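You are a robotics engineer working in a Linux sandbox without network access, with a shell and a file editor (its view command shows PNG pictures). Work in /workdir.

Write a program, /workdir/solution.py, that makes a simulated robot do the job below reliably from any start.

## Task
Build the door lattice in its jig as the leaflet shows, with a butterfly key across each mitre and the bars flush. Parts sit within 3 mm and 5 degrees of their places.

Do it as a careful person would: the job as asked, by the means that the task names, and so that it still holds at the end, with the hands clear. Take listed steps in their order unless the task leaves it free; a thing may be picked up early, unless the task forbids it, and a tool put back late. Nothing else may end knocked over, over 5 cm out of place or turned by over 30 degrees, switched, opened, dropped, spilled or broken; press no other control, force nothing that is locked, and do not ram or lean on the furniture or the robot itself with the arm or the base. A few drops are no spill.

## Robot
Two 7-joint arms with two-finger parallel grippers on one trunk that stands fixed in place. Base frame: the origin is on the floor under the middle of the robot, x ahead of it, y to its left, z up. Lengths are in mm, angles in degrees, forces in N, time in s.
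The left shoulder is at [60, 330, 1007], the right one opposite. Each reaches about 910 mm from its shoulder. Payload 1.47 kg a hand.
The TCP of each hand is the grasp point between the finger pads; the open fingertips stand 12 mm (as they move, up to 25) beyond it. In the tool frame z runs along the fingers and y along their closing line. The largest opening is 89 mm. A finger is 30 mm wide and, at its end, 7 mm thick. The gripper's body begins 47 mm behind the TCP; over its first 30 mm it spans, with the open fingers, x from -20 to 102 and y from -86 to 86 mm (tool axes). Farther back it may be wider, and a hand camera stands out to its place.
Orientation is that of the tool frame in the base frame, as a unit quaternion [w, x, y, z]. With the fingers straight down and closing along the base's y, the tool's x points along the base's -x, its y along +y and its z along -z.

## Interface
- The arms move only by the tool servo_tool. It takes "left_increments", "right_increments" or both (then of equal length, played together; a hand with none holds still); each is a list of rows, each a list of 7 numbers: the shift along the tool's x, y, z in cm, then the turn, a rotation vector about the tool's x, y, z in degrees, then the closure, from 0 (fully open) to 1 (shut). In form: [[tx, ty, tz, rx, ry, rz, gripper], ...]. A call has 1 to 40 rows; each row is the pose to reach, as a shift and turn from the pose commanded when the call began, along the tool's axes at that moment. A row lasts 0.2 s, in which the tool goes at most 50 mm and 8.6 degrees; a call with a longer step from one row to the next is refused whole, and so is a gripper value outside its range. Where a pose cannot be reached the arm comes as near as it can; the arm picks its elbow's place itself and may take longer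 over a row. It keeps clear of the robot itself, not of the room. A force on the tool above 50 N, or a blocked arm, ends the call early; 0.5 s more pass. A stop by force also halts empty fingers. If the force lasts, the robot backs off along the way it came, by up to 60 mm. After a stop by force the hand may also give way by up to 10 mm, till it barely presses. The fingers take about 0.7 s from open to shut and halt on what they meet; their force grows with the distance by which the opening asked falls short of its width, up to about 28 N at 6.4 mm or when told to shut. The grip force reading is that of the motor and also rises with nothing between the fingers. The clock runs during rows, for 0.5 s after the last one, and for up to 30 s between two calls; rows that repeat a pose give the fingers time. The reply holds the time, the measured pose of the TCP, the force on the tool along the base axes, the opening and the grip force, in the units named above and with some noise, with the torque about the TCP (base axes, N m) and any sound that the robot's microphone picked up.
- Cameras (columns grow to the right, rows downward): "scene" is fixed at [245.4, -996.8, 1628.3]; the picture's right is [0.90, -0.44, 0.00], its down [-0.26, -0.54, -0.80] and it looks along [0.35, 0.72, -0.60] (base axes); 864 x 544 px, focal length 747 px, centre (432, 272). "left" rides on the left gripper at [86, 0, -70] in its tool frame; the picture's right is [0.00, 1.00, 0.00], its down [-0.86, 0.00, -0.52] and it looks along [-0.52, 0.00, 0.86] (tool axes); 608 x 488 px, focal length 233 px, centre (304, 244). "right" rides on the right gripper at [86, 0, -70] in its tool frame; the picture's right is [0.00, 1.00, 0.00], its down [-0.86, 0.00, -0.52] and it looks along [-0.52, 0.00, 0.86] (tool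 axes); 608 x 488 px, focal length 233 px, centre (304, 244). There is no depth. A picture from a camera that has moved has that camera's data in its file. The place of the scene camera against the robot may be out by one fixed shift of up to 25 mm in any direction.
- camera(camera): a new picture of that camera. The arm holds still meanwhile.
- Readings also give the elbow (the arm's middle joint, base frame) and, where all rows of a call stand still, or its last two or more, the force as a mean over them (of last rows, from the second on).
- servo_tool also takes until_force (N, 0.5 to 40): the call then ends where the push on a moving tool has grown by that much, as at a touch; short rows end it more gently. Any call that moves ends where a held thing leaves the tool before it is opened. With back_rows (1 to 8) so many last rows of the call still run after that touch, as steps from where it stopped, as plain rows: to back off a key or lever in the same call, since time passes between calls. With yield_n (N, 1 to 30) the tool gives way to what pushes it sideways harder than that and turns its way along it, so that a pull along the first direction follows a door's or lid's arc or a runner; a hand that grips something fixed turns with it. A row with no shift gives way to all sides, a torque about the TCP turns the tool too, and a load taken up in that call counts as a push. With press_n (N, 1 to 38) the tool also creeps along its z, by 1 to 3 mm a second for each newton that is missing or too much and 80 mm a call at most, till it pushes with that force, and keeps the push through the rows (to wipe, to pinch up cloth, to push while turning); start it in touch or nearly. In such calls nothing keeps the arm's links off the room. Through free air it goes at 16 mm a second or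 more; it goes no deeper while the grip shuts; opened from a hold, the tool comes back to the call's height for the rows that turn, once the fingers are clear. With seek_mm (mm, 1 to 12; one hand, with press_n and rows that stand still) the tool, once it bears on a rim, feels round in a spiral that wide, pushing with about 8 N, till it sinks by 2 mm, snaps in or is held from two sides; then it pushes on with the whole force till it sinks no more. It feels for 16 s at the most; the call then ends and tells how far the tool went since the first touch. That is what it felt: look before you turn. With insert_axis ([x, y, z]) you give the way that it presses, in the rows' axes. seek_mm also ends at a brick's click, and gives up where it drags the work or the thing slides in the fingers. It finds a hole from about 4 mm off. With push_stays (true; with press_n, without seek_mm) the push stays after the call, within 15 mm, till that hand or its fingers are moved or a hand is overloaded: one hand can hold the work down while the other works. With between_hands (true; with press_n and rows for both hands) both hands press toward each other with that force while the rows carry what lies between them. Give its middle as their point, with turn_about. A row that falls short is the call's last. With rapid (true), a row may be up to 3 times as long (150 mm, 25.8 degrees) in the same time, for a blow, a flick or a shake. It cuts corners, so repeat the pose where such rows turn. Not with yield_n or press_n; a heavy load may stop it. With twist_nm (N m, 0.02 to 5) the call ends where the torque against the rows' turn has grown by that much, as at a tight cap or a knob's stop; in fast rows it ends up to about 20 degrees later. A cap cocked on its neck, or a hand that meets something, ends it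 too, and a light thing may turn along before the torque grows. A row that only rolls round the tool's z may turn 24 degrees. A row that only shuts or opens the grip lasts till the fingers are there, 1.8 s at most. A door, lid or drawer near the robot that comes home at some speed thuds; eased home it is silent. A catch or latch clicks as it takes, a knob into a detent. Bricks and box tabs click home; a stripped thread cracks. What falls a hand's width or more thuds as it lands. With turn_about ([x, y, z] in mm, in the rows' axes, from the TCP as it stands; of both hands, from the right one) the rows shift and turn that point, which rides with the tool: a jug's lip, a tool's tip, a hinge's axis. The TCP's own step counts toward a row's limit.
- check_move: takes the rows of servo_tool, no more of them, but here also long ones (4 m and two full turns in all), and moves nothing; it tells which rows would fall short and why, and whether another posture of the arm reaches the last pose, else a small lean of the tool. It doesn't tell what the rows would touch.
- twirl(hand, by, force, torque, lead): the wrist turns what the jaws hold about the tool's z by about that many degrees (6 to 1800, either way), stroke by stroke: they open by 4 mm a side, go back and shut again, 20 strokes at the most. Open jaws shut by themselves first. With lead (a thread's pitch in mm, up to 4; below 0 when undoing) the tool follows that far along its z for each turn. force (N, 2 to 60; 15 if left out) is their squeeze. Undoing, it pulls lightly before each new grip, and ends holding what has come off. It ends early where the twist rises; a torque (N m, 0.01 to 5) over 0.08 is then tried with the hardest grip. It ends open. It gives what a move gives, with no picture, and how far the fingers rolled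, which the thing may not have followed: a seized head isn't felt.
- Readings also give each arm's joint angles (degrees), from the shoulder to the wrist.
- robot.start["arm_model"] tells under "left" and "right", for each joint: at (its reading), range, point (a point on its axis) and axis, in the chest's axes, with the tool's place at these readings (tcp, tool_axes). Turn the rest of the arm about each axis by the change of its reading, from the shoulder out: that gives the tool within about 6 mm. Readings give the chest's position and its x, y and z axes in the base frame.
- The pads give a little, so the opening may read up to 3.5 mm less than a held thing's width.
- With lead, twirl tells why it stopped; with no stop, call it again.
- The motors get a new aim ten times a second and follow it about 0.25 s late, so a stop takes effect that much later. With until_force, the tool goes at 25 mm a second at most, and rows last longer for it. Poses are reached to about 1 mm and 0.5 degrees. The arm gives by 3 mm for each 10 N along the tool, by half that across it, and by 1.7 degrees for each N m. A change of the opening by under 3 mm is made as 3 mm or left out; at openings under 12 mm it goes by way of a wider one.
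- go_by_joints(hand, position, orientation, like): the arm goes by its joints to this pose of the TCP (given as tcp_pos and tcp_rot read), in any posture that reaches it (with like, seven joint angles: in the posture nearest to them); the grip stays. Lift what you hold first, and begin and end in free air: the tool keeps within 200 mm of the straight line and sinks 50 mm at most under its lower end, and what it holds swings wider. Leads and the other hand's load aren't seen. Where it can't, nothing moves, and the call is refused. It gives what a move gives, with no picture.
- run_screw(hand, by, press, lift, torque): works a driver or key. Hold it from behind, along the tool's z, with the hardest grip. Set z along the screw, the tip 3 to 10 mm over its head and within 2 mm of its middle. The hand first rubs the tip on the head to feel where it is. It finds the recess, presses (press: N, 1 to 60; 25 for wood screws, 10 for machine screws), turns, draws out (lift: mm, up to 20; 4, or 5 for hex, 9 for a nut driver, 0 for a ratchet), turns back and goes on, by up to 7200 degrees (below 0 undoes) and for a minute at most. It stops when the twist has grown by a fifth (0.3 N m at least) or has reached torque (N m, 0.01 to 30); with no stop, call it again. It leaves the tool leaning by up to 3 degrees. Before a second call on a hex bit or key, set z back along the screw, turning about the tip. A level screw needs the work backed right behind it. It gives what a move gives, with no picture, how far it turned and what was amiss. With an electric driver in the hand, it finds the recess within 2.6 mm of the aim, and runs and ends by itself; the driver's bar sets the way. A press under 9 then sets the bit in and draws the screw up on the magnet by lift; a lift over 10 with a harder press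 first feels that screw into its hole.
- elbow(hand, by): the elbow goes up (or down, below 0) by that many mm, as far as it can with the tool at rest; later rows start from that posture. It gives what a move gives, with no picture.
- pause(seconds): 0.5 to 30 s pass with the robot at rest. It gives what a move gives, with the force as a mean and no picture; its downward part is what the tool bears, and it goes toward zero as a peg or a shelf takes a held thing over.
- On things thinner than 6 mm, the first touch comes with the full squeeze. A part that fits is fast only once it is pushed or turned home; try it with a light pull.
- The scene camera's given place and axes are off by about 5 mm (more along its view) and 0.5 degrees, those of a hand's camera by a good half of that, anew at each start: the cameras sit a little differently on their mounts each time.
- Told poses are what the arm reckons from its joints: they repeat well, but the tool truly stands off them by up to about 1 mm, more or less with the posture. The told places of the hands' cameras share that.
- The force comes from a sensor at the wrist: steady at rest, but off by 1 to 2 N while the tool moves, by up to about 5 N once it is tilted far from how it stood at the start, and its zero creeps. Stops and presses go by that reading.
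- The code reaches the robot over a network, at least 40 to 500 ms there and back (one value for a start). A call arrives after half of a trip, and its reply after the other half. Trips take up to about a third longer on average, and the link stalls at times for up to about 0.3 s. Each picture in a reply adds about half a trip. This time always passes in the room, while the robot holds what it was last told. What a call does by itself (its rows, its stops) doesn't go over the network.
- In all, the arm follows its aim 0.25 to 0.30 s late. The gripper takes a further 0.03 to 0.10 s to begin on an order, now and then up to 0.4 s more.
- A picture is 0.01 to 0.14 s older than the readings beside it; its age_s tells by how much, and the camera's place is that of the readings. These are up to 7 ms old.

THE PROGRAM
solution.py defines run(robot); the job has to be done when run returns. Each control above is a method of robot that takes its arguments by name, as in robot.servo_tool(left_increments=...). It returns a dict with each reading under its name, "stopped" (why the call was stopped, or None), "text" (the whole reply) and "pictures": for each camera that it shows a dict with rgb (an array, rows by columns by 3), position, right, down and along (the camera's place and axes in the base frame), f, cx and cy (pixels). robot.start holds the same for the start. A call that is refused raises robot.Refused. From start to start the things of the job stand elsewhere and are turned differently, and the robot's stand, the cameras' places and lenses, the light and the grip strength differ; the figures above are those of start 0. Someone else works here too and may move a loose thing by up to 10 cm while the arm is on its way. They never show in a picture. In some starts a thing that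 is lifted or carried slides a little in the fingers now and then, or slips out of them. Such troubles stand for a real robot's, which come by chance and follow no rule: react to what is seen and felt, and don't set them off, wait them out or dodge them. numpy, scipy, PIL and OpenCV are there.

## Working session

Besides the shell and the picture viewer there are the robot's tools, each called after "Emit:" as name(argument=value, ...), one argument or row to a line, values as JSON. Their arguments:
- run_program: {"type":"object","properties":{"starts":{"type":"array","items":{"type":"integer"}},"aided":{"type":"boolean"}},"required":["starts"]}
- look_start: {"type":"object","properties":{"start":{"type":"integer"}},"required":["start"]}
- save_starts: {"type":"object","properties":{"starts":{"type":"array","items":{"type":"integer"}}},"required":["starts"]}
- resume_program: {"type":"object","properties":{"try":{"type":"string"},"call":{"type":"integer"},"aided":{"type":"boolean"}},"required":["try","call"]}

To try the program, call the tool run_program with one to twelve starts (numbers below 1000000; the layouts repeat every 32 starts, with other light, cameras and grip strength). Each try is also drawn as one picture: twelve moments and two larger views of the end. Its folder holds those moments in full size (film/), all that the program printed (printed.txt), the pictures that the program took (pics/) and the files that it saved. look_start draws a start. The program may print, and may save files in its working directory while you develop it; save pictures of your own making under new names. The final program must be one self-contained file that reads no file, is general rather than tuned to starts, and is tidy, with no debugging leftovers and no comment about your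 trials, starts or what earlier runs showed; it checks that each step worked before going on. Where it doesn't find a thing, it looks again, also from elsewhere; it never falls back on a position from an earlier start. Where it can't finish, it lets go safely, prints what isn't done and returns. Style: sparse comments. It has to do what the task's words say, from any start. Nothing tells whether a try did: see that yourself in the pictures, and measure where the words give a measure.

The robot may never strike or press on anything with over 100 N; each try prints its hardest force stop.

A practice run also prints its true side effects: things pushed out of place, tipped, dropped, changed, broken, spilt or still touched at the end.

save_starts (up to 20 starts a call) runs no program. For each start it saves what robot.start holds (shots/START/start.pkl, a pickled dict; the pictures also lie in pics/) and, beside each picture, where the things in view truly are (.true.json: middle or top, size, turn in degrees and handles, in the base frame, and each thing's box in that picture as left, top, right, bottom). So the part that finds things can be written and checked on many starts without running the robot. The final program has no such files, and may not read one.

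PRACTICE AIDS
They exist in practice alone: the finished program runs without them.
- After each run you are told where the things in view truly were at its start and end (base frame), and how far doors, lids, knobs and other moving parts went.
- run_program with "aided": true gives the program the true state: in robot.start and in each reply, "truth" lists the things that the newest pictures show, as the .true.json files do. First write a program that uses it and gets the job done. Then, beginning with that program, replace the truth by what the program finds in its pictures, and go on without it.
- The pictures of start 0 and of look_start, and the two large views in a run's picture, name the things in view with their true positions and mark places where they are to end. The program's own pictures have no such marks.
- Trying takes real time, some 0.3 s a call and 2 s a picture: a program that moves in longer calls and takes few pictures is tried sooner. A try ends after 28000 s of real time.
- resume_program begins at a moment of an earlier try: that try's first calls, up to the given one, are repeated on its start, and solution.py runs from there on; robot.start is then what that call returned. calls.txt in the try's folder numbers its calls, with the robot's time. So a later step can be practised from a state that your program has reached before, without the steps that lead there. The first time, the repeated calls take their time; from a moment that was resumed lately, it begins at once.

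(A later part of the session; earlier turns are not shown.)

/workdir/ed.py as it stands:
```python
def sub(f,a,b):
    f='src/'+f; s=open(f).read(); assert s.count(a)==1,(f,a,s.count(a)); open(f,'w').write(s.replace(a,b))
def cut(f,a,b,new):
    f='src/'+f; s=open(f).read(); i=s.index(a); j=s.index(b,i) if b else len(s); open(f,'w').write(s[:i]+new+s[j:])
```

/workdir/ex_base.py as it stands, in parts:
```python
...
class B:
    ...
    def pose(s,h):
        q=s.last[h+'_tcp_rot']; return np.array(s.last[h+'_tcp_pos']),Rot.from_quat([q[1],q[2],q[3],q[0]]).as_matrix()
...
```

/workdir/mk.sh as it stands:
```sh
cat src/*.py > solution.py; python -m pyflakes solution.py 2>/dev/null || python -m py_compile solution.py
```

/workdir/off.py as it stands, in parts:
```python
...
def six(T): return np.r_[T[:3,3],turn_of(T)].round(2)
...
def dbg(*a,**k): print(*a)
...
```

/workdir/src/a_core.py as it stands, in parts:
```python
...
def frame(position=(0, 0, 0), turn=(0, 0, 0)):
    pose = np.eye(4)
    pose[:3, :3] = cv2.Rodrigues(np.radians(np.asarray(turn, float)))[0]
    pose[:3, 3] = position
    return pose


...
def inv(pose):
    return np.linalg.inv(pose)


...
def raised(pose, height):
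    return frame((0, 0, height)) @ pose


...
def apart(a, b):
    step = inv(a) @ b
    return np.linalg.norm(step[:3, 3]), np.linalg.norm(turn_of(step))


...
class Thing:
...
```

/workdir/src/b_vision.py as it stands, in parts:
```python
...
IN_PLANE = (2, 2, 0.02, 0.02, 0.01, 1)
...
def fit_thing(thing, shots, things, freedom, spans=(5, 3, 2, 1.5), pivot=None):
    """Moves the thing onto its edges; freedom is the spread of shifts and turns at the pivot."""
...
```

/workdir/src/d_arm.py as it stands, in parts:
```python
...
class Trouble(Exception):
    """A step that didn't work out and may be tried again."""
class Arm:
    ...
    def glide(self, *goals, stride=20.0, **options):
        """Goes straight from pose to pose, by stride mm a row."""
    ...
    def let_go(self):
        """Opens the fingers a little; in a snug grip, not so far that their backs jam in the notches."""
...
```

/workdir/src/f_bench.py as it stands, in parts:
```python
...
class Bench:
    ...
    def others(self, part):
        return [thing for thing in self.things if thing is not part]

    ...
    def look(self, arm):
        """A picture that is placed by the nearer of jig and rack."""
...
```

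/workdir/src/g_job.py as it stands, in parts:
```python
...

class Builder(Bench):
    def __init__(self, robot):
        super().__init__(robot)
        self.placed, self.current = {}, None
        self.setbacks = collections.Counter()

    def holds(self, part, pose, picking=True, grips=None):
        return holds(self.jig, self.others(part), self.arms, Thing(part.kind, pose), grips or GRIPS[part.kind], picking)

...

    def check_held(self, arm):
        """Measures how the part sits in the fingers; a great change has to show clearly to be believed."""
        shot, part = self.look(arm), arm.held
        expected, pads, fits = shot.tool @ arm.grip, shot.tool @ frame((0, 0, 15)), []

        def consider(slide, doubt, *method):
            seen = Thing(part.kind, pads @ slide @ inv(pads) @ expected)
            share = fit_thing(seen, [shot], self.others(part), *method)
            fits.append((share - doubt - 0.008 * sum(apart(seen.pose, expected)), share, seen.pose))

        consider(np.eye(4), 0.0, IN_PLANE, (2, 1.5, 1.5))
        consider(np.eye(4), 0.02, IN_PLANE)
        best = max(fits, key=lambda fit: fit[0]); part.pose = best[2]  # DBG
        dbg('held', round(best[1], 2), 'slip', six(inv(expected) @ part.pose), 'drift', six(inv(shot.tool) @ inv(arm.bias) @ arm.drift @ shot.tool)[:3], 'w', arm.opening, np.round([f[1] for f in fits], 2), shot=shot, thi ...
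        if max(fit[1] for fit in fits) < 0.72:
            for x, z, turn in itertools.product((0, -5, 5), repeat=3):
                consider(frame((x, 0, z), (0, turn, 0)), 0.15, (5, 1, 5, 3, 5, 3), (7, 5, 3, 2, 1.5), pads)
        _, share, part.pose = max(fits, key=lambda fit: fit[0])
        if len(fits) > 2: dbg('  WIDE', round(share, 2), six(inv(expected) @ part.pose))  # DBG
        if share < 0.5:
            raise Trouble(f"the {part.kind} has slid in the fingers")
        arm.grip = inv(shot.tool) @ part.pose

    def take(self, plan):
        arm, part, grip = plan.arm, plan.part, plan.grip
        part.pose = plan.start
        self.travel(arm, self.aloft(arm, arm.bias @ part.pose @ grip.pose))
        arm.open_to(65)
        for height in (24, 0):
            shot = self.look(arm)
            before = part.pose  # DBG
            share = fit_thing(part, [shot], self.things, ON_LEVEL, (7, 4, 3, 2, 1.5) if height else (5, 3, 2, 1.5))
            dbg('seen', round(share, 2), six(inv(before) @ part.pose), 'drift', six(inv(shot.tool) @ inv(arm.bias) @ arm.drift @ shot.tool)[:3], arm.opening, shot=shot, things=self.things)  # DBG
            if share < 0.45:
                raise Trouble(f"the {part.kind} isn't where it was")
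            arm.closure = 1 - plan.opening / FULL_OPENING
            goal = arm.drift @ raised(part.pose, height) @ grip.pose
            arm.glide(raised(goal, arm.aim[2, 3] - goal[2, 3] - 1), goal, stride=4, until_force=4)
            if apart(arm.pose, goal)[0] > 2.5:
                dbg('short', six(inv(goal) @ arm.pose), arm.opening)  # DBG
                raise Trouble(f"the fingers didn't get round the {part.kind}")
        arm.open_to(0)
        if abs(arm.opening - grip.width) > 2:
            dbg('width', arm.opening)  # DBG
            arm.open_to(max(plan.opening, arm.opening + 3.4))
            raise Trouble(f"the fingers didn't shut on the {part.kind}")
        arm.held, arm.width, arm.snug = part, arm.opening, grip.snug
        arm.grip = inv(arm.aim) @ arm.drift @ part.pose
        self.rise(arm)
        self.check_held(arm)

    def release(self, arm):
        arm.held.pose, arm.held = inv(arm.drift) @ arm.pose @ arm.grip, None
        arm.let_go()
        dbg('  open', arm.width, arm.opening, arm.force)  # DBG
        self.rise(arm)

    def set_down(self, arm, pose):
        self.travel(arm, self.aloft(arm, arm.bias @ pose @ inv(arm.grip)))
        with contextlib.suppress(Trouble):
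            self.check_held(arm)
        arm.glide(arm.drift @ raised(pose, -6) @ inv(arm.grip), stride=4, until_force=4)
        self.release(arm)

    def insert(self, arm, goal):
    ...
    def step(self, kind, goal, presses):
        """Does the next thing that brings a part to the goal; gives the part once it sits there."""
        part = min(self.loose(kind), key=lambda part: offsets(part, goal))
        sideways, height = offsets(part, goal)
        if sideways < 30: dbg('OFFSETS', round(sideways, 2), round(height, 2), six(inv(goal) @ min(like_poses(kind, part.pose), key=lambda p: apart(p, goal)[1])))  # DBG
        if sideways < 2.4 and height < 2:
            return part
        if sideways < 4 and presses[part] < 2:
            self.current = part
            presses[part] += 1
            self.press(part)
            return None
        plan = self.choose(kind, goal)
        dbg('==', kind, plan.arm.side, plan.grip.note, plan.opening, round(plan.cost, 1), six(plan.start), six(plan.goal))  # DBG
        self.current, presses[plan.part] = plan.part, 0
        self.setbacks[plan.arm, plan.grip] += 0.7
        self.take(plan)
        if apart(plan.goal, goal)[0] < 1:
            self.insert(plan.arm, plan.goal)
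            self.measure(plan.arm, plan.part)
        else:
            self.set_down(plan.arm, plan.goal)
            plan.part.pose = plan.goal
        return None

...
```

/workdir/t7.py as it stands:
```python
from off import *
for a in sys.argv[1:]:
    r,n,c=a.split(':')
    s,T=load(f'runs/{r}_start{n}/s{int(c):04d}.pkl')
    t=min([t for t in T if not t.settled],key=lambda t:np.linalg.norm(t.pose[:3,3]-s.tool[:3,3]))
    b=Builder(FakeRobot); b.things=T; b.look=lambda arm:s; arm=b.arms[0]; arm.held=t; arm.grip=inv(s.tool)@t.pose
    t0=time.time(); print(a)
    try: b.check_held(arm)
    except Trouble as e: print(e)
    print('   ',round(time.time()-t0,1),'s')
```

View /workdir/tmp/a.png

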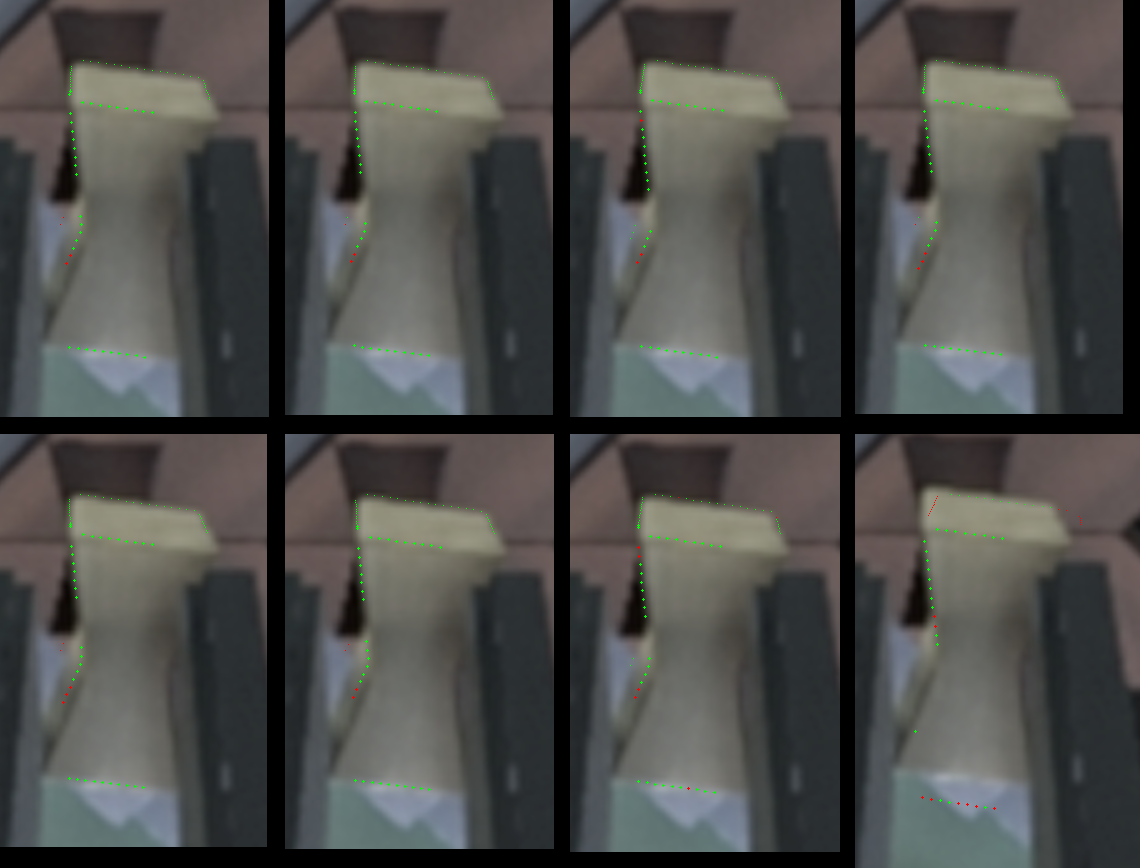

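```bash
cd /workdir && python - <<'EOF'
from ed import *
cut('g_job.py','    def check_held','    def take(','''    def check_held(self, arm):
        """Measures how the part sits in the fingers; a great change has to show clearly to be believed."""
        shot, part = self.look(arm), arm.held
        expected, pads, fits = shot.tool @ arm.grip, shot.tool @ frame((0, 0, 15)), []

        def consider(sunk, turn, doubt, *method):
            seen = Thing(part.kind, raised(pads @ frame(turn=turn) @ inv(pads) @ expected, -sunk))
            share = fit_thing(seen, [shot], self.others(part), *method)
            if not sunk or seen.pose[2, 3] < expected[2, 3] - 1:
                fits.append((share - doubt - 0.005 * sum(apart(seen.pose, expected)), share, seen.pose))

        consider(0, (0, 0, 0), 0.0, IN_PLANE, (2, 1.5, 1.5))
        consider(0, (0, 0, 0), 0.02, IN_PLANE)
        best = max(fits, key=lambda fit: fit[0]); part.pose = expected  # DBG
        dbg('held', round(best[1], 2), 'slip', six(inv(expected) @ best[2]), 'drift', six(inv(shot.tool) @ inv(arm.bias) @ arm.drift @ shot.tool)[:3], 'w', arm.opening, np.round([f[1] for f in fits], 2), shot=shot, things=self.things)  # DBG
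        for sunk in (2.5, 5, 8) if max(fit[1] for fit in fits) < 0.9 else ():
            consider(sunk, (0, 0, 0), 0.12, (0.5, 0.5, 4, 0.02, 0.01, 1))
        if max(fit[1] for fit in fits) < 0.72:
            for sunk, turn in itertools.product((0, 3, 7), SLIDE_TURNS):
                consider(sunk, turn, 0.12, (5, 1, 5, 3, 5, 5), (7, 5, 3, 2, 1.5), pads)
        _, share, part.pose = max(fits, key=lambda fit: fit[0])
        if share != best[1]: dbg('  WIDE', round(share, 2), six(inv(expected) @ part.pose))  # DBG
        if share < 0.5:
            raise Trouble(f"the {part.kind} has slid in the fingers")
        arm.grip = inv(shot.tool) @ part.pose

''')
sub('g_job.py','class Builder(Bench):','''SLIDE_TURNS = [(0, pitch, 0) for pitch in (0, -6, 6, -14, 14)] + [(0, 0, -8), (0, 0, 8)]


class Builder(Bench):''')
sub('g_job.py','''        arm.glide(arm.drift @ raised(pose, -6) @ inv(arm.grip), stride=4, until_force=4)
        self.release(arm)
''','''        arm.glide(arm.drift @ raised(pose, -6) @ inv(arm.grip), stride=4, until_force=4)
        self.release(arm, pose)
''')
sub('g_job.py','''    def release(self, arm):
        arm.held.pose, arm.held = inv(arm.drift) @ arm.pose @ arm.grip, None
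        arm.let_go()
''','''    def release(self, arm, pose):
        arm.held.pose, arm.held = pose, None
        arm.let_go()
''')
sub('g_job.py','''                self.release(arm)
                return''','''                self.release(arm, goal)
                return''')
sub('g_job.py','''            plan.part.pose = plan.goal
''','')
EOF
sh mk.sh; OMP_NUM_THREADS=1 python t7.py 020:0:281 020:0:283 020:1:549 020:15:271 020:13:148 020:1:144 020:1:516 020:1:518 020:0:476 020:22:212 020:8:156 020:8:197 020:0:370 020:0:433 020:1:471 020:15:245 020:15:269 020:6:307 | grep -v " s$"
```

```text
020:0:281
held 0.67 slip [ 0.15  0.09  0.    0.    0.   -0.31] drift [ 0.  0. -0.] w 88.8 [0.67 0.4 ]
  WIDE 1.0 [-1.69 -0.07 -3.67  0.73  0.26 -4.17]
020:0:283
held 0.86 slip [-0.02  0.01  0.   -0.    0.   -0.2 ] drift [-0. -0.  0.] w 88.8 [0.86 0.86]
020:1:549
held 0.73 slip [-0.02 -0.01  0.    0.    0.    0.06] drift [0. 0. 0.] w 88.8 [0.73 0.73]
020:15:271
held 0.74 slip [ 0.02 -0.   -0.   -0.    0.    0.02] drift [0. 0. 0.] w 88.8 [0.72 0.74]
020:13:148
held 0.69 slip [ 0.  0. -0. -0.  0. -0.] drift [ 0. -0. -0.] w 88.8 [0.69 0.69]
020:1:144
held 0.52 slip [-0.11 -0.04  0.    0.   -0.    0.02] drift [-0. -0.  0.] w 88.8 [0.52 0.46]
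  WIDE 0.99 [ 0.19  1.18 -0.12  0.    0.06 -0.05]
020:1:516
held 0.51 slip [ 0.11  0.15 -0.    0.    0.    0.21] drift [ 0. -0.  0.] w 88.8 [0.22 0.51]
  WIDE 1.0 [-0.16 -2.69 -0.56 -1.56 -1.24  0.2 ]
020:1:518
held 0.16 slip [ 0.22  0.05  0.   -0.    0.    0.14] drift [-0.  0.  0.] w 88.8 [0.16 0.02]
  WIDE 1.0 [-0.22 -1.75  0.44 -0.15  0.14 -0.25]
020:0:476
held 0.8 slip [ 0.06  0.   -0.    0.   -0.    0.  ] drift [-0.  0.  0.] w 88.8 [0.8 0.8]
  WIDE 0.98 [-1.65 -1.06 -2.73  0.    0.   -0.  ]
020:22:212
held 0.18 slip [-0.07 -0.02 -0.   -0.   -0.    0.04] drift [ 0. -0.  0.] w 88.8 [0.18 0.2 ]
  WIDE 0.89 [ 0.14 -1.83  1.53 -7.43  0.22  0.09]
020:8:156
held 0.75 slip [-0.02 -0.   -0.   -0.    0.    0.  ] drift [0. 0. 0.] w 88.8 [0.72 0.75]
020:8:197
held 0.35 slip [ 0.5   0.01  0.   -0.   -0.    0.1 ] drift [-0.  0.  0.] w 88.8 [0.35 0.12]
  WIDE 1.0 [ 0.02  0.03 -4.76 -0.    0.   -0.03]
020:0:370
held 0.77 slip [ 0.02 -0.    0.    0.   -0.    0.  ] drift [ 0. -0.  0.] w 88.8 [0.77 0.77]
020:0:433
held 0.79 slip [ 0.65 -0.26 -0.   -0.   -0.   -0.8 ] drift [0. 0. 0.] w 88.8 [0.72 0.79]
020:1:471
held 0.8 slip [ 0.02 -0.    0.    0.    0.   -0.01] drift [ 0.  0. -0.] w 88.8 [0.8 0.8]
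020:15:245
held 0.78 slip [-0.03  0.01  0.   -0.    0.   -0.04] drift [0. 0. 0.] w 88.8 [0.78 0.78]
020:15:269
held 0.85 slip [ 0.14  0.01  0.    0.    0.   -0.31] drift [ 0. -0.  0.] w 88.8 [0.78 0.85]
020:6:307
held 0.76 slip [-0.01  0.03 -0.   -0.   -0.   -0.03] drift [-0.  0. -0.] w 88.8 [0.76 0.76]
```

Emit:
run_program(
  starts=[0,1,2,4,6,8,10,14,16,18,22,24],
)

```text
start 0: the program ran to its end; ended at 912 s after 645 calls; force stops 0; side effects: none; picture: runs/022_start0/film.png
truly, at the start (base frame, mm): 
truly, at the end (base frame, mm): mitred side middle [721.0, 189.0, 759.0], turned 180.0 degrees; butterfly key middle [831.0, 189.0, 770.0], turned 135.0 degrees; mitred side middle [721.0, -29.0, 759.0], turned 0.0 degrees; butterfly key middle [830.0, -29.0, 770.0], turned 45.0 degrees; mitred side middle [830.0, 80.0, 759.0], turned 90.0 degrees; butterfly key middle [612.0, 190.0, 770.0], turned -135.0 degrees; mitred side middle [612.0, 80.0, 759.0], turned -90.0 degrees; butterfly key middle [612.0, -29.0, 770.0], turned -45.0 degrees; lattice bar middle [787.0, 80.0, 761.0], turned -90.0 degrees; lattice bar middle [747.0, 80.0, 761.0], turned -90.0 degrees; lattice bar middle [655.0, 80.0, 761.0], turned 90.0 degrees; lattice bar middle [695.0, 80.0, 761.0], turned 90.0 degrees; lattice bar middle [722.0, 14.0, 761.0], turned 0.0 degrees; lattice bar middle [721.0, 54.0, 761.0], turned 0.0 degrees; lattice bar middle [722.0, 106.0, 761.0], turned 0.0 degrees; lattice bar middle [721.0, 146.0, 761.0], turned 0.0 degrees

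start 1: the program ran to its end; ended at 724 s after 491 calls; force stops 0; side effects: none; picture: runs/022_start1/film.png
truly, at the start (base frame, mm): 
truly, at the end (base frame, mm): mitred side middle [671.0, 139.0, 759.0], turned 180.0 degrees; butterfly key middle [780.0, 139.0, 770.0], turned -45.0 degrees; mitred side middle [562.0, 30.0, 759.0], turned -90.0 degrees; butterfly key middle [562.0, 139.0, 770.0], turned -135.0 degrees; mitred side middle [780.0, 30.0, 759.0], turned 90.0 degrees; butterfly key middle [562.0, -79.0, 770.0], turned -45.0 degrees; mitred side middle [671.0, -79.0, 759.0], turned 0.0 degrees; butterfly key middle [780.0, -79.0, 770.0], turned 45.0 degrees; lattice bar middle [605.0, 30.0, 761.0], turned 90.0 degrees; lattice bar middle [645.0, 30.0, 761.0], turned 90.0 degrees; lattice bar middle [697.0, 30.0, 761.0], turned 90.0 degrees; lattice bar middle [737.0, 30.0, 761.0], turned 90.0 degrees; lattice bar middle [671.0, 56.0, 761.0], turned 0.0 degrees; lattice bar middle [671.0, 96.0, 761.0], turned 0.0 degrees; lattice bar middle [671.0, 4.0, 761.0], turned 0.0 degrees; lattice bar middle [672.0, -36.0, 761.0], turned 0.0 degrees

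start 2: the program ran to its end; ended at 809 s after 510 calls; force stops 0; side effects: none; picture: runs/022_start2/film.png
truly, at the start (base frame, mm): 
truly, at the end (base frame, mm): mitred side middle [730.0, 130.0, 759.0], turned 90.0 degrees; butterfly key middle [730.0, 21.0, 770.0], turned 45.0 degrees; mitred side middle [512.0, 130.0, 759.0], turned -90.0 degrees; butterfly key middle [730.0, 239.0, 770.0], turned -45.0 degrees; mitred side middle [621.0, 239.0, 759.0], turned 180.0 degrees; butterfly key middle [512.0, 21.0, 770.0], turned -45.0 degrees; mitred side middle [621.0, 21.0, 759.0], turned 0.0 degrees; butterfly key middle [512.0, 239.0, 770.0], turned -135.0 degrees; lattice bar middle [687.0, 130.0, 761.0], turned -90.0 degrees; lattice bar middle [647.0, 130.0, 761.0], turned -90.0 degrees; lattice bar middle [555.0, 130.0, 761.0], turned 90.0 degrees; lattice bar middle [595.0, 130.0, 761.0], turned 90.0 degrees; lattice bar middle [621.0, 64.0, 761.0], turned 0.0 degrees; lattice bar middle [621.0, 104.0, 761.0], turned 0.0 degrees; lattice bar middle [621.0, 156.0, 761.0], turned 0.0 degrees; lattice bar middle [621.0, 196.0, 761.0], turned 0.0 degrees

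start 4: the program ran to its end; ended at 610 s after 420 calls; force stops 0; side effects: none; picture: runs/022_start4/film.png
truly, at the start (base frame, mm): 
truly, at the end (base frame, mm):

start 6: the program ran to its end; ended at 645 s after 484 calls; force stops 0; side effects: none; picture: runs/022_start6/film.png
truly, at the start (base frame, mm): 
truly, at the end (base frame, mm): mitred side middle [830.0, -70.0, 759.0], turned 90.0 degrees; butterfly key middle [830.0, -179.0, 770.0], turned 45.0 degrees; mitred side middle [721.0, -179.0, 759.0], turned 0.0 degrees; butterfly key middle [830.0, 39.0, 770.0], turned 135.0 degrees; mitred side middle [721.0, 39.0, 759.0], turned 180.0 degrees; butterfly key middle [612.0, -179.0, 770.0], turned -45.0 degrees; mitred side middle [612.0, -70.0, 759.0], turned -90.0 degrees; butterfly key middle [611.0, 39.0, 770.0], turned 45.0 degrees; lattice bar middle [786.0, -70.0, 761.0], turned -90.0 degrees; lattice bar middle [695.0, -70.0, 761.0], turned 90.0 degrees; lattice bar middle [746.0, -70.0, 761.0], turned 90.0 degrees; lattice bar middle [654.0, -70.0, 761.0], turned 90.0 degrees; lattice bar middle [721.0, -4.0, 761.0], turned 0.0 degrees; lattice bar middle [721.0, -44.0, 761.0], turned 0.0 degrees; lattice bar middle [720.0, -96.0, 761.0], turned 0.0 degrees; lattice bar middle [721.0, -136.0, 761.0], turned 0.0 degrees

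start 8: the program ran to its end; ended at 1053 s after 651 calls; force stops 0; side effects: none; picture: runs/022_start8/film.png
truly, at the start (base frame, mm): 
truly, at the end (base frame, mm):

start 10: the program ran to its end; ended at 673 s after 490 calls; force stops 0; side effects: none; picture: runs/022_start10/film.png
truly, at the start (base frame, mm): 
truly, at the end (base frame, mm): mitred side middle [780.0, 80.0, 759.0], turned 90.0 degrees; butterfly key middle [780.0, 189.0, 770.0], turned -45.0 degrees; mitred side middle [562.0, 80.0, 759.0], turned -90.0 degrees; butterfly key middle [780.0, -29.0, 770.0], turned 45.0 degrees; mitred side middle [671.0, -29.0, 759.0], turned 0.0 degrees; butterfly key middle [562.0, 189.0, 770.0], turned 44.0 degrees; mitred side middle [671.0, 189.0, 759.0], turned 180.0 degrees; butterfly key middle [562.0, -29.0, 770.0], turned 135.0 degrees; lattice bar middle [737.0, 80.0, 761.0], turned -90.0 degrees; lattice bar middle [605.0, 80.0, 761.0], turned -90.0 degrees; lattice bar middle [645.0, 80.0, 761.0], turned 90.0 degrees; lattice bar middle [697.0, 80.0, 761.0], turned 90.0 degrees; lattice bar middle [672.0, 14.0, 761.0], turned 0.0 degrees; lattice bar middle [671.0, 54.0, 761.0], turned 0.0 degrees; lattice bar middle [672.0, 106.0, 761.0], turned 0.0 degrees; lattice bar middle [671.0, 146.0, 761.0], turned 0.0 degrees

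start 14: the program ran to its end; ended at 682 s after 472 calls; force stops 0; side effects: none; picture: runs/022_start14/film.png
truly, at the start (base frame, mm): 
truly, at the end (base frame, mm): mitred side middle [780.0, -70.0, 759.0], turned 90.0 degrees; butterfly key middle [780.0, -179.0, 770.0], turned 44.0 degrees; mitred side middle [671.0, -179.0, 759.0], turned 0.0 degrees; butterfly key middle [562.0, 39.0, 770.0], turned 45.0 degrees; mitred side middle [671.0, 39.0, 759.0], turned 180.0 degrees; butterfly key middle [562.0, -180.0, 770.0], turned 135.0 degrees; mitred side middle [562.0, -71.0, 759.0], turned -90.0 degrees; butterfly key middle [780.0, 39.0, 770.0], turned 135.0 degrees; lattice bar middle [605.0, -70.0, 761.0], turned 90.0 degrees; lattice bar middle [645.0, -70.0, 761.0], turned 90.0 degrees; lattice bar middle [697.0, -70.0, 761.0], turned 90.0 degrees; lattice bar middle [737.0, -70.0, 761.0], turned 90.0 degrees; lattice bar middle [671.0, -4.0, 761.0], turned 0.0 degrees; lattice bar middle [671.0, -44.0, 761.0], turned 0.0 degrees; lattice bar middle [671.0, -96.0, 761.0], turned 0.0 degrees; lattice bar middle [671.0, -137.0, 761.0], turned 0.0 degrees

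start 16: the program ran to its end; ended at 700 s after 507 calls; force stops 0; side effects: none; picture: runs/022_start16/film.png
truly, at the start (base frame, mm): 
truly, at the end (base frame, mm): mitred side middle [721.0, 139.0, 759.0], turned 180.0 degrees; butterfly key middle [611.0, 139.0, 770.0], turned 45.0 degrees; mitred side middle [612.0, 30.0, 759.0], turned -90.0 degrees; butterfly key middle [830.0, 139.0, 770.0], turned -45.0 degrees; mitred side middle [830.0, 29.0, 759.0], turned 90.0 degrees; butterfly key middle [611.0, -79.0, 770.0], turned -45.0 degrees; mitred side middle [721.0, -79.0, 759.0], turned 0.0 degrees; butterfly key middle [829.0, -80.0, 770.0], turned 45.0 degrees; lattice bar middle [787.0, 30.0, 761.0], turned -90.0 degrees; lattice bar middle [655.0, 30.0, 761.0], turned 90.0 degrees; lattice bar middle [695.0, 30.0, 761.0], turned 90.0 degrees; lattice bar middle [747.0, 30.0, 761.0], turned 90.0 degrees; lattice bar middle [721.0, 56.0, 761.0], turned 0.0 degrees; lattice bar middle [721.0, 96.0, 761.0], turned 0.0 degrees; lattice bar middle [720.0, 4.0, 761.0], turned 0.0 degrees; lattice bar middle [720.0, -36.0, 761.0], turned 0.0 degrees

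start 18: the program ran to its end; ended at 677 s after 481 calls; force stops 0; side effects: none; picture: runs/022_start18/film.png
truly, at the start (base frame, mm): 
truly, at the end (base frame, mm): mitred side middle [721.0, 139.0, 759.0], turned -180.0 degrees; butterfly key middle [830.0, -79.0, 770.0], turned 45.0 degrees; mitred side middle [612.0, 30.0, 759.0], turned -90.0 degrees; butterfly key middle [611.0, -79.0, 770.0], turned -45.0 degrees; mitred side middle [830.0, 30.0, 759.0], turned 90.0 degrees; butterfly key middle [612.0, 139.0, 770.0], turned -135.0 degrees; mitred side middle [721.0, -79.0, 759.0], turned 0.0 degrees; butterfly key middle [830.0, 139.0, 770.0], turned -45.0 degrees; lattice bar middle [787.0, 30.0, 761.0], turned -90.0 degrees; lattice bar middle [695.0, 30.0, 761.0], turned 90.0 degrees; lattice bar middle [747.0, 30.0, 761.0], turned -90.0 degrees; lattice bar middle [655.0, 30.0, 761.0], turned 90.0 degrees; lattice bar middle [721.0, -36.0, 761.0], turned 0.0 degrees; lattice bar middle [721.0, 5.0, 761.0], turned 0.0 degrees; lattice bar middle [721.0, 96.0, 761.0], turned 0.0 degrees; lattice bar middle [721.0, 56.0, 761.0], turned 0.0 degrees

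start 22: the program ran to its end; ended at 819 s after 516 calls; force stops 0; side effects: none; picture: runs/022_start22/film.png
truly, at the start (base frame, mm): 
truly, at the end (base frame, mm): mitred side middle [671.0, -29.0, 759.0], turned 0.0 degrees; butterfly key middle [780.0, -30.0, 770.0], turned -135.0 degrees; mitred side middle [562.0, 80.0, 759.0], turned -90.0 degrees; butterfly key middle [562.0, 189.0, 770.0], turned -135.0 degrees; mitred side middle [780.0, 79.0, 759.0], turned 90.0 degrees; butterfly key middle [780.0, 189.0, 770.0], turned 135.0 degrees; mitred side middle [671.0, 189.0, 759.0], turned 180.0 degrees; butterfly key middle [562.0, -30.0, 770.0], turned 134.0 degrees; lattice bar middle [737.0, 79.0, 761.0], turned -90.0 degrees; lattice bar middle [605.0, 80.0, 761.0], turned 90.0 degrees; lattice bar middle [645.0, 80.0, 761.0], turned 90.0 degrees; lattice bar middle [697.0, 80.0, 761.0], turned 90.0 degrees; lattice bar middle [671.0, 14.0, 761.0], turned 0.0 degrees; lattice bar middle [671.0, 54.0, 761.0], turned 0.0 degrees; lattice bar middle [671.0, 106.0, 761.0], turned 0.0 degrees; lattice bar middle [671.0, 146.0, 761.0], turned 0.0 degrees

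start 24: the program ran to its end; ended at 699 s after 509 calls; force stops 0; side effects: none; picture: runs/022_start24/film.png
truly, at the start (base frame, mm): 
truly, at the end (base frame, mm): mitred side middle [721.0, -129.0, 759.0], turned 0.0 degrees; butterfly key middle [830.0, -129.0, 770.0], turned -135.0 degrees; mitred side middle [612.0, -20.0, 759.0], turned -90.0 degrees; butterfly key middle [612.0, -129.0, 770.0], turned -45.0 degrees; mitred side middle [830.0, -20.0, 759.0], turned 90.0 degrees; butterfly key middle [830.0, 89.0, 770.0], turned -45.0 degrees; mitred side middle [721.0, 89.0, 759.0], turned -180.0 degrees; butterfly key middle [612.0, 89.0, 770.0], turned 45.0 degrees; lattice bar middle [655.0, -20.0, 761.0], turned 90.0 degrees; lattice bar middle [787.0, -20.0, 761.0], turned -90.0 degrees; lattice bar middle [695.0, -20.0, 761.0], turned 90.0 degrees; lattice bar middle [747.0, -20.0, 761.0], turned 90.0 degrees; lattice bar middle [721.0, 46.0, 761.0], turned 0.0 degrees; lattice bar middle [721.0, 6.0, 761.0], turned 0.0 degrees; lattice bar middle [721.0, -46.0, 761.0], turned 0.0 degrees; lattice bar middle [721.0, -86.0, 761.0], turned 0.0 degrees
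```

```bash
cd /workdir; python st.py 022 | cut -c1-1700; grep -h WIDE runs/022_*/log.txt | head -40
```

```text
runs/022_start0 
85 nr: <L20,32> h0.65@102 W0.98 0.2=0.2 (0.5,0.3) | 111 rr: <L30,32> -0.2=-0.2 (0.7,0.0) | 137 fr: <L26,43.3> 0.1=0.1 o2.8 o0.0 o2.5 o1.7 (0.4,0.3) | 165 lr: <L20,32> !173:out of the fingers! <L30,32> 0.5=0.5 (0.9,0.0) | 208 flk: <L40,15.6> W1.0 -1.9=-1.9 (0.6,-0.3) | 234 frk: <R40,15.6> 0.6=0.6 (0.3,0.3) | 266 nlk: <R20,15.6> h0.6@280 W0.92 3.5=3.1 h0.75@288 3.5=3.2 (1.3,4.8) 5.5 PRESS (1.2,2.3) 8.4 PRESS (1.1,2.4) <L20,27.7> 2.4=2.2 m0.77@344 (0.5,0.6) | 344 nrk: <R30,27.7> !355:out of the fingers! <R40,27.7> 2.6=2.1 (0.5,-0.2) | 392 lb1: <L25,42.9> -0.3=-0.3 o2.0 (0.8,-0.0) | 420 lb2: <L40,8> -0.1=-0.1 (1.0,-0.0) | 447 lb3: <R30,8> h0.71@459 W0.93 9.2=9.3 h0.75@471 9.8 0.7=0.7 (0.5,0.2) | 480 lb4: <R20,8> 7.4 5.4=5.8 h0.74@504 8.9 5.7=5.9 h0.76@512 7.8 5.3=5.8 h0.71@520 W0.94 7.1 4.9 0.4=0.4 (0.9,0.3) | 531 ub1: <R40,8> 7.4 -0.2=-0.2 (0.6,-0.3) | 561 ub2: <R40,8> 18.4 14.5 5.9=1.5 (0.5,0.2) | 590 ub3: <R30,8> 0.1=0.1 (0.5,0.3) | 610 ub4: <R20,8> 0.1=0.1 (0.9,0.2) DONE 645 912.1
runs/022_start1 
82 nr: <L20,32> 4.1 1.8 -0.0=-0.0 (0.3,0.5) | 111 rr: <L30,32> -0.2=-0.2 (0.1,0.1) | 135 fr: <L18,43.3> 0.2=0.2 o1.3 (0.3,0.3) | 158 lr: <L20,32> -0.2=-0.2 (0.6,-0.1) | 180 flk: <L30,27.7> h0.74@194 0.6=0.6 (0.4,0.8) | 201 frk: <R20,15.6> h0.68@216 W1.0 6.1 4.7 3.7=2.4 (0.8,0.9) | 234 nlk: <R20,27.7> 0.6=0.6 (0.7,0.2) | 257 nrk: <R20,27.7> 6.7 0.1=0.1 (0.8,0.7) | 283 lb1: <L40,8> 16.1 -0.5=-0.5 (1.0,-0.3) | 311 lb2: <R30,8> 16.6 0.1=0.1 (0.8,-0.3) | 340 lb3: <R20,8> h0.75@355 17.5 0.3=0.3 (0.5,-0.2) | 364 lb4: <R20,8> h0.73@377 W0.91 -0.9=-0.9 (0.9,0.2) | 386 ub1: <R20,8> 8.2 -0.1=-0.1 (0.5,-0.5) | 410 ub2: <R20,8> -0.8=-0.8 (0.6,-0.2) | 431 ub3: <R20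,8> 8.2 0.5=0.5 (0.5,0.1) | 455 ub4: <R20,8> -0.3=-0.3 (0.6,0.3) DONE 491 723.8
runs/022_start2 
84 nr: <L20,32> W1.0 0.1=0.1 (0.6,0.2) | 110 rr: <L14,43.3> 0.3=0.3 o1.6 (0.4,0.2) | 135 fr: <L20,32> h0.54@148 W0.91 -2.0=-2.0 (0.8,1.1) | 157 lr: <L20,32> 3.4 2.0 0.5=0.5 (0.9,-0.2) | 182 flk: <L20,27.7> 3.5=3.5 9.9 3.4=3.4 8.4 2.9=2.9 (0.8,0.1) | 221 frk: <L20,27.7> 6.1 0.5=0.5 (0.5,0.1) | 245 nlk: <L20,27.7> 6.5 0.1=0.1 (0.3,-0.8) | 270 nrk: <R20,27.7> 0.6=0.6 (0.2,-0.1) | 294 lb1: <L20,8> 15.4 -0.7=-0.7 (0.9,-0.1) | 326 lb2: <L20,8> -0.2=-0.2 (1.2,0.1) | 349 lb3: <R20,8> 0.3=0.3 (0.7,0.3) | 373 lb4: <R20,8> 16.8 0.0=0.0 (0.3,0.5) | 396 ub1: <R30,8> 15.5 6.6 -0.9=-0.9 (0.6,0.8) | 426 ub2: <R20,8> -0.5=-0.5 (0.3,0.1) | 448 ub3: <R20,8> 7.5 -0.7=-0.7 (0.1,0.3) | 472 ub4: <R20,8> 0.1=0.1 (0.6,-0.0) DONE 510 808.9
runs/022_start4 FAILED
88 nr: <L20,32> 0.1=0.1 (0.7,0.3) | 114 rr: <L30,32> 0.3=0.3 (0.6,0.2) | 138 fr: <L26,43.3> 0.0=0.0 o1.9 (0.5,0.1) | 160 lr: <L20,32> 0.2=0.2 (0.5,-0.0) | 181 flk: <L40,15.6> -0.1=-0.1 (0.8,-0.0) | 204 frk: <R40,15.6> h0.78@223 0.1=0.1 (0.8,0.4) | 232 nlk: <L40,27.7> W1.0 -1.6=-1.6 m0.3@262 !262:where it was put! <R20,15.6> 23.4 19.7=19.8 h0.59@334 W1.0 16.4=16.6 16.8=16.4 16.6=16.4 h0.64@352 W1.0 17.4=16.9 !356:key didn't go in! !374:it can be taken! !390:it can be taken! !405:it can be taken! !420:it can be taken!
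runs/022_start6 
88 nr: <L20,32> -0.1=-0.1 (0.5,0.2) | 112 rr: <L40,32> -0.3=-0.3 (0.5,-0.1) | 139 fr: <L20,32> <R26,43.3> -0.2=-0.2 o2.0 (0.3,0.3) | 178 lr: <L20,32> 0.3=0.3 (0.3,0.2) | 206 flk: <L40,15.6> -0.2=-0.2 (0.6,-0.4) | 228 frk: <R30,15.6> -0.3=-0.3 (0.2,0.1) | 255 nlk: <R20,27.7> 0.4=0.4 (0.4,0.2) | 276 nrk: <R20,27.7> -0.6=-0.6 (0.6,-0.0) | 298 lb1: <R25,42.9> 0.3=0.3 o0.0 o2.4 (0.6,-0.5) | 322 lb2: <R30,8> -0.9=-0.9 (1.2,-0.1) | 344 lb3: <R20,8> -0.6=-0.6 (1.0,0.0) | 366 lb4: <R20,8> -0.3=-0.3 (0.7,0.2) | 387 ub1: <R20,8> -0.9=-0.9 (0.1,0.1) | 408 ub2: <R20,8> -0.7=-0.7 (0.1,0.1) | 429 ub3: <R20,8> -1.2=-1.2 (0.6,-0.1) | 449 ub4: <R20,8> -1.3=-1.3 (0.6,0.2) DONE 484 645.1
runs/022_start8 
84 nr: <L20,32> W0.98 3.8 0.3=0.3 (1.0,0.2) | 110 rr: <L14,43.3> h0.73@127 -0.1=-0.1 o1.9 (0.5,0.1) | 134 fr: <L18,43.3> 0.4=0.4 o1.2 (0.4,0.1) | 156 lr: <L20,32> 0.6=0.6 (0.6,-0.2) | 176 flk: <L30,27.7> 6.3 0.1=0.1 (0.9,0.5) | 200 frk: <L40,27.7> h0.77@220 0.4=0.4 (0.5,0.1) | 229 nlk: <L20,27.7> h0.44@241 W1.0 h0.6@245 W1.0 0.8=0.8 m0.36@254 !254:where it was put! <R20,27.7> 8.8 6.7=6.5 h0.5@325 10.1 4.8=5.8 h0.47@333 W0.67 8.4 7.4=7.5 h0.64@341 W0.91 9.5 8.4=7.7 h0.63@349 W1.0 8.7 7.7=7.8 !355:key didn't go in! <L20,27.7> 4.8 -0.9=-0.9 (0.6,0.2) | 407 nrk: <L-30,27.7> h0.79@431 5.8 -0.6=-0.6 m0.61@440 (2.2,-1.0) | 440 lb1: <R40,8> -0.0=-0.0 (0.8,0.1) | 471 lb2: <R30,8> h0.74@485 W0.91 -1.2=-1.2 (1.1,-0.3) | 494 lb3: <R20,8> 0.0=0.0 (1.1,0.0) | 516 lb4: <R20,8> -0.1=-0.1 (1.0,-0.1) | 537 ub1: <R20,8> -0.2=-0.2 (0.3,0.3) | 559 ub2: <R20,8> 7.1 0.2=0.2 (0.6,0.5) | 582 ub3: <R20,8> 18.5 8.9 1.1=1.1 (0.8,0.5) | 608 ub4: <R20,8> s0.62@612 h0.2@618 W0.98 10.3=10.2 -2.5=-2.5 (0.2,0.5) DONE 651 1052.5
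runs/022_start10 
87 nr: <L20,32> 0.0=0.0 (0.7,0.1) | 113 rr: <L20,32> 0.1=0.1 (0.7,0.2) | 136 fr: <L14,43.3> h0.78@149 0.3=0.3 o2.8 o2.3 (0.5,0.4) | 160 lr: <L14,43.3> -0.6=-0.6 o2.1 (0.3,-0.0) | 184 flk: <L20,27.7> 0.8=0.8 (0.8,1.0) | 206 frk: <L30,27.7> 6.2 0.4=0.4 (0.7,0.6) | 232 nlk: <R20,15.6> -0.4=-0.4 (0.4,0.6) | 257 nrk: <R20,27.7> h0.77@267 h0.75@271 6.3 0.9=0.9 (0.8,-0.0) | 280 lb1: <L30,8> 15.9 -0.8=-0.8 (0.8,-0.6) | 311 lb2: <R30,8> h0.79@327 h0.79@329 -0.8=-0.8 (1.0,0.1) | 336 lb3: <R20,8> -0.5=-0.5 (0.8,0.2) | 358 lb4: <L20,8> -0.2=-0.2 (1.2,-0.0) | 385 ub1: <R30,8> 7.8 0.1=0.1 m0.64@413 (0.4,0.7) | 413 ub2: <R20,8> -0.2=-0.2 (0.4,0.1) | 435 ub3: <R20,8> -0.1=-0.1 (0.6,0.3) | 455 ub4: <R20,8> -0.1=-0.1 (0.9,0.4) DONE 490 673.3
runs/022_start14 
85 nr: <L20,32> 0.2=0.2 (0.7,0.2) | 109 rr: <L40,32> 3.3 0.3=0.3 (0.8,0.0) | 139 fr: <R14,43.3> -0.2=-0.2 o2.4 (0.3,1.1) | 166 lr: <L20,32> -0.1=-0.1 (1.0,-0.2) | 191 flk: <R30,27.7> -0.8=-0.8 (0.7,0.2) | 217 frk: <R20,27.7> 6.5 -0.5=-0.5 (1.0,1.6) | 241 nlk: <R20,27.7> 0.5=0.5 (0.2,-0.2) | 263 nrk: <R20,27.7> -0.7=-0.7 (0.4,-0.6) | 285 lb1: <R30,8> 17.1 0.1=0.1 (1.2,0.1) | 310 lb2: <R20,8> -0.5=-0.5 (0.9,0.0) | 332 lb3: <R20,8> -0.3=-0.3 (1.4,0.1) | 353 lb4: <R20,8> 0.3=0.3 (0.9,0.2) | 374 ub1: <R20,8> -0.4=-0.4 (0.5,-0.1) | 395 ub2: <R20,8> -0.8=-0.8 (0.7,0.2) | 417 ub3: <R20,8> -0.2=-0.2 (0.6,0.1) | 437 ub4: <R20,8> -0.5=-0.5 (0.5,0.4) DONE 472 681.5
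runs/022_start16 
85 nr: <L20,32> -0.8=-0.8 (0.5,0.4) | 110 rr: <L26,43.3> 0.5=0.5 o2.8 o2.3 (0.8,0.1) | 140 fr: <L26,31.3> -0.0=-0.0 o0.0 o2.3 (0.5,0.3) | 168 lr: <L20,32> -0.2=-0.2 (0.5,-0.1) | 188 flk: <L40,15.6> -0.3=-0.3 (0.8,-0.5) | 214 frk: <R40,15.6> -0.3=-0.3 (0.9,-0.2) | 238 nlk: <R20,15.6> h0.67@249 W1.0 5.1 -0.5=-0.5 (0.2,-0.2) | 263 nrk: <R20,27.7> !272:shut on the key! <R10,27.7> h0.62@298 W1.0 -1.0=-1.0 (0.2,-0.1) | 307 lb1: <R45,42.9> -0.6=-0.6 o2.0 (1.1,-0.1) | 335 lb2: <R40,8> -0.6=-0.6 (0.8,-0.2) | 361 lb3: <R30,8> 0.1=0.1 (0.6,-0.3) | 384 lb4: <R20,8> W1.0 -1.2=-1.2 (1.0,0.1) | 406 ub1: <R30,8> 6.7 -1.2=-1.2 (0.8,0.3) | 430 ub2: <R30,8> -0.8=-0.8 (1.2,0.0) | 451 ub3: <R20,8> -1.0=-1.0 (1.4,0.2) | 472 ub4: <R20,8> -0.3=-0.3 (1.2,0.3) F:near rail 0.88 [1.61 1.29] DONE 507 699.9
runs/022_start18 
85 nr: <L20,32> 0.2=0.2 (0.7,0.6) | 110 rr: <L30,32> 0.0=0.0 (0.7,-0.2) | 135 fr: <L26,43.3> -0.3=-0.3 o2.1 (0.1,0.3) | 157 lr: <L20,32> -0.7=-0.7 (0.5,-0.1) | 177 flk: <L40,15.6> h0.79@190 -0.0=-0.0 (0.5,-0.3) | 199 frk: <R40,15.6> 0.4=0.4 (0.6,-0.3) | 226 nlk: <L30,27.7> 0.3=0.3 (0.7,-0.1) | 253 nrk: <R20,27.7> h0.74@268 0.4=0.4 (0.5,0.5) | 277 lb1: <R45,42.9> 0.1=0.1 o2.1 (1.0,-0.1) | 304 lb2: <L40,8> -0.6=-0.6 (0.7,-0.0) | 332 lb3: <R30,8> -0.2=-0.2 (1.2,-0.1) | 359 lb4: <R20,8> -0.4=-0.4 (1.0,0.1) | 382 ub1: <R30,8> -0.1=-0.1 (0.7,1.1) | 404 ub2: <R30,8> 0.5=0.5 (0.6,0.1) | 426 ub3: <R20,8> -0.6=-0.6 (0.7,0.3) | 446 ub4: <R20,8> 0.0=0.0 (0.7,0.5) DONE 481 676.5
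runs/022_start22 
83 nr: <L20,32> -0.1=-0.1 (0.7,0.7) | 109 rr: <L20,32> 0.2=0.2 (0.8,0.8) | 129 fr: <L14,43.3> h0.77@142 h0.74@144 5.3 1.6=1.3 o1.7 (0.3,0.3) | 155 lr: <L20,32> <L20,32> -1.1=-1.1 (0.7,-0.3) | 198 flk: <L20,27.7> 1.3=1.3 (0.9,2.9) 7.5 PRESS (2.1,4.7) 5.2 PRESS (0.6,1.7) | 241 frk: <L30,27.7> 6.0 -0.5=-0.5 (0.5,0.1) | 265 nlk: <L20,27.7> -0.2=-0.2 (0.7,-0.1) | 286 nrk: <R20,27.7> h0.75@298 0.3=0.3 (0.8,-0.4) | 310 lb1: <L20,8> 16.0 -0.6=-0.6 (1.1,-0.3) | 337 lb2: <R40,8> -1.2=-1.2 (0.9,-0.3) | 369 lb3: <R20,8> -0.5=-0.5 (1.3,-0.1) | 392 lb4: <R20,8> h0.7@406 W0.93 -0.7=-0.7 (1.3,-0.0) | 413 ub1: <R30,8> 6.8 -1.0=-1.0 (0.6,0.5) | 439 ub2: <R20,8> -1.1=-1.1 (0.9,0.3) | 461 ub3: <R20,8> -0.1=-0.1 (1.9,0.2) | 481 ub4: <R20,8> -0.1=-0.1 (1.1,-0.3) F:near rail 0.95 [1.64 0.95] F:near left key 0.89 [1.74 0.65] DONE 516 819.0
runs/022_start24 
86 nr: <L20,32> 0.1=0.1 (0.6,0.3) | 110 rr: <L14,43.3> o2.3 <L40,32> 0.1=0.1 (0.2,0.0) | 153 fr: <L26,31.3> 6.3 -0.4=-0.4 o0.0 o2.3 (0.3,0.1) | 181 lr: <L30,32> -0.3=-0.3 (0.7,-0.3) | 204 flk: <L40,15.6> h0.7@215 0.1=0.1 (0.4,-0.0) | 227 frk: <R40,15.6> 5.5 -0.4=-0.4 (0.3,-0.7) | 259 nlk: <R20,27.7> h0.75@274 -0.6=-0.6 (0.6,-0.3) | 281 nrk: <R40,27.7> W1.0 1.3=1.3 (0.5,1.0) | 313 lb1: <R35,42.9> 0.3=0.3 o2.0 (0.5,-0.4) | 340 lb2: <R40,8> -1.1=-1.1 (0.7,-0.2) | 367 lb3: <R20,8> -0.3=-0.3 (0.9,0.1) | 390 lb4: <R20,8> -0.6=-0.6 (1.2,-0.1) | 411 ub1: <R30,8> -0.8=-0.8 (0.5,0.5) | 433 ub2: <R20,8> -0.4=-0.4 (0.5,0.2) | 454 ub3: <R20,8> -1.2=-1.2 (0.5,0.1) | 474 ub4: <R20,8> -1.1=-1.1 (0.6,0.3) DONE 509 698.6
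102   WIDE 0.98 [ 0.06 -0.03 -3.3  -0.   -0.   -0.01]
225   WIDE 1.0 [ 0.1  -0.15 -3.56 -0.   -0.    0.04]
280   WIDE 0.92 [-1.55  2.36 -3.99  1.47  1.5   4.3 ]
459   WIDE 0.93 [-0.37  0.06 -1.34 -0.   -0.   -0.08]
520   WIDE 0.94 [-1.71 -0.05  0.34 -0.12  4.03  0.05]
216   WIDE 1.0 [-2.82  0.74 -0.22  0.42  6.35  3.03]
377   WIDE 0.91 [-0.26 -0.31 -1.61  0.   -0.    0.03]
249   WIDE 1.0 [ 0.16 -0.9  -0.51 -2.65 -1.59  2.59]
298   WIDE 1.0 [ 0.04 -0.14 -2.32  6.89  0.18  0.49]
399   WIDE 1.0 [ 0.32 -0.16 -1.91 -0.   -0.    0.03]
101   WIDE 1.0 [ 0.15 -0.02 -2.76 -0.   -0.    0.08]
148   WIDE 0.91 [ 0.05 -0.02 -5.78 -0.   -0.   -0.1 ]
406   WIDE 0.93 [-0.21  0.06 -1.16  0.   -0.   -0.02]
291   WIDE 1.0 [ 0.11  0.02 -5.12 -0.    0.    0.22]
247   WIDE 1.0 [-0.03 -0.23 -6.22  0.   -0.    0.2 ]
334   WIDE 1.0 [-2.28  0.34 -3.01  0.17 -2.58  0.74]
352   WIDE 1.0 [-0.85  0.02  1.24 -0.15  3.25 -0.03]
99   WIDE 0.98 [ 0.31 -0.09 -1.54 -0.   -0.    0.01]
241   WIDE 1.0 [  0.07  -2.47   0.17 -13.5    0.01   0.49]
245   WIDE 1.0 [-0.04 -3.89 -6.48 -6.13  0.04  0.22]
333   WIDE 0.67 [-0.08  2.86 -1.42 -6.68 -0.15 -0.13]
341   WIDE 0.91 [ 0.41 -0.57  0.22  0.3  -2.23  1.74]
349   WIDE 1.0 [-0.11  0.06  0.38  0.06  0.17 -0.82]
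485   WIDE 0.91 [-0.35 -0.47 -3.28  0.    0.   -0.06]
618   WIDE 0.98 [-5.24 -0.44 -2.73 -0.36  4.03  0.22]
```

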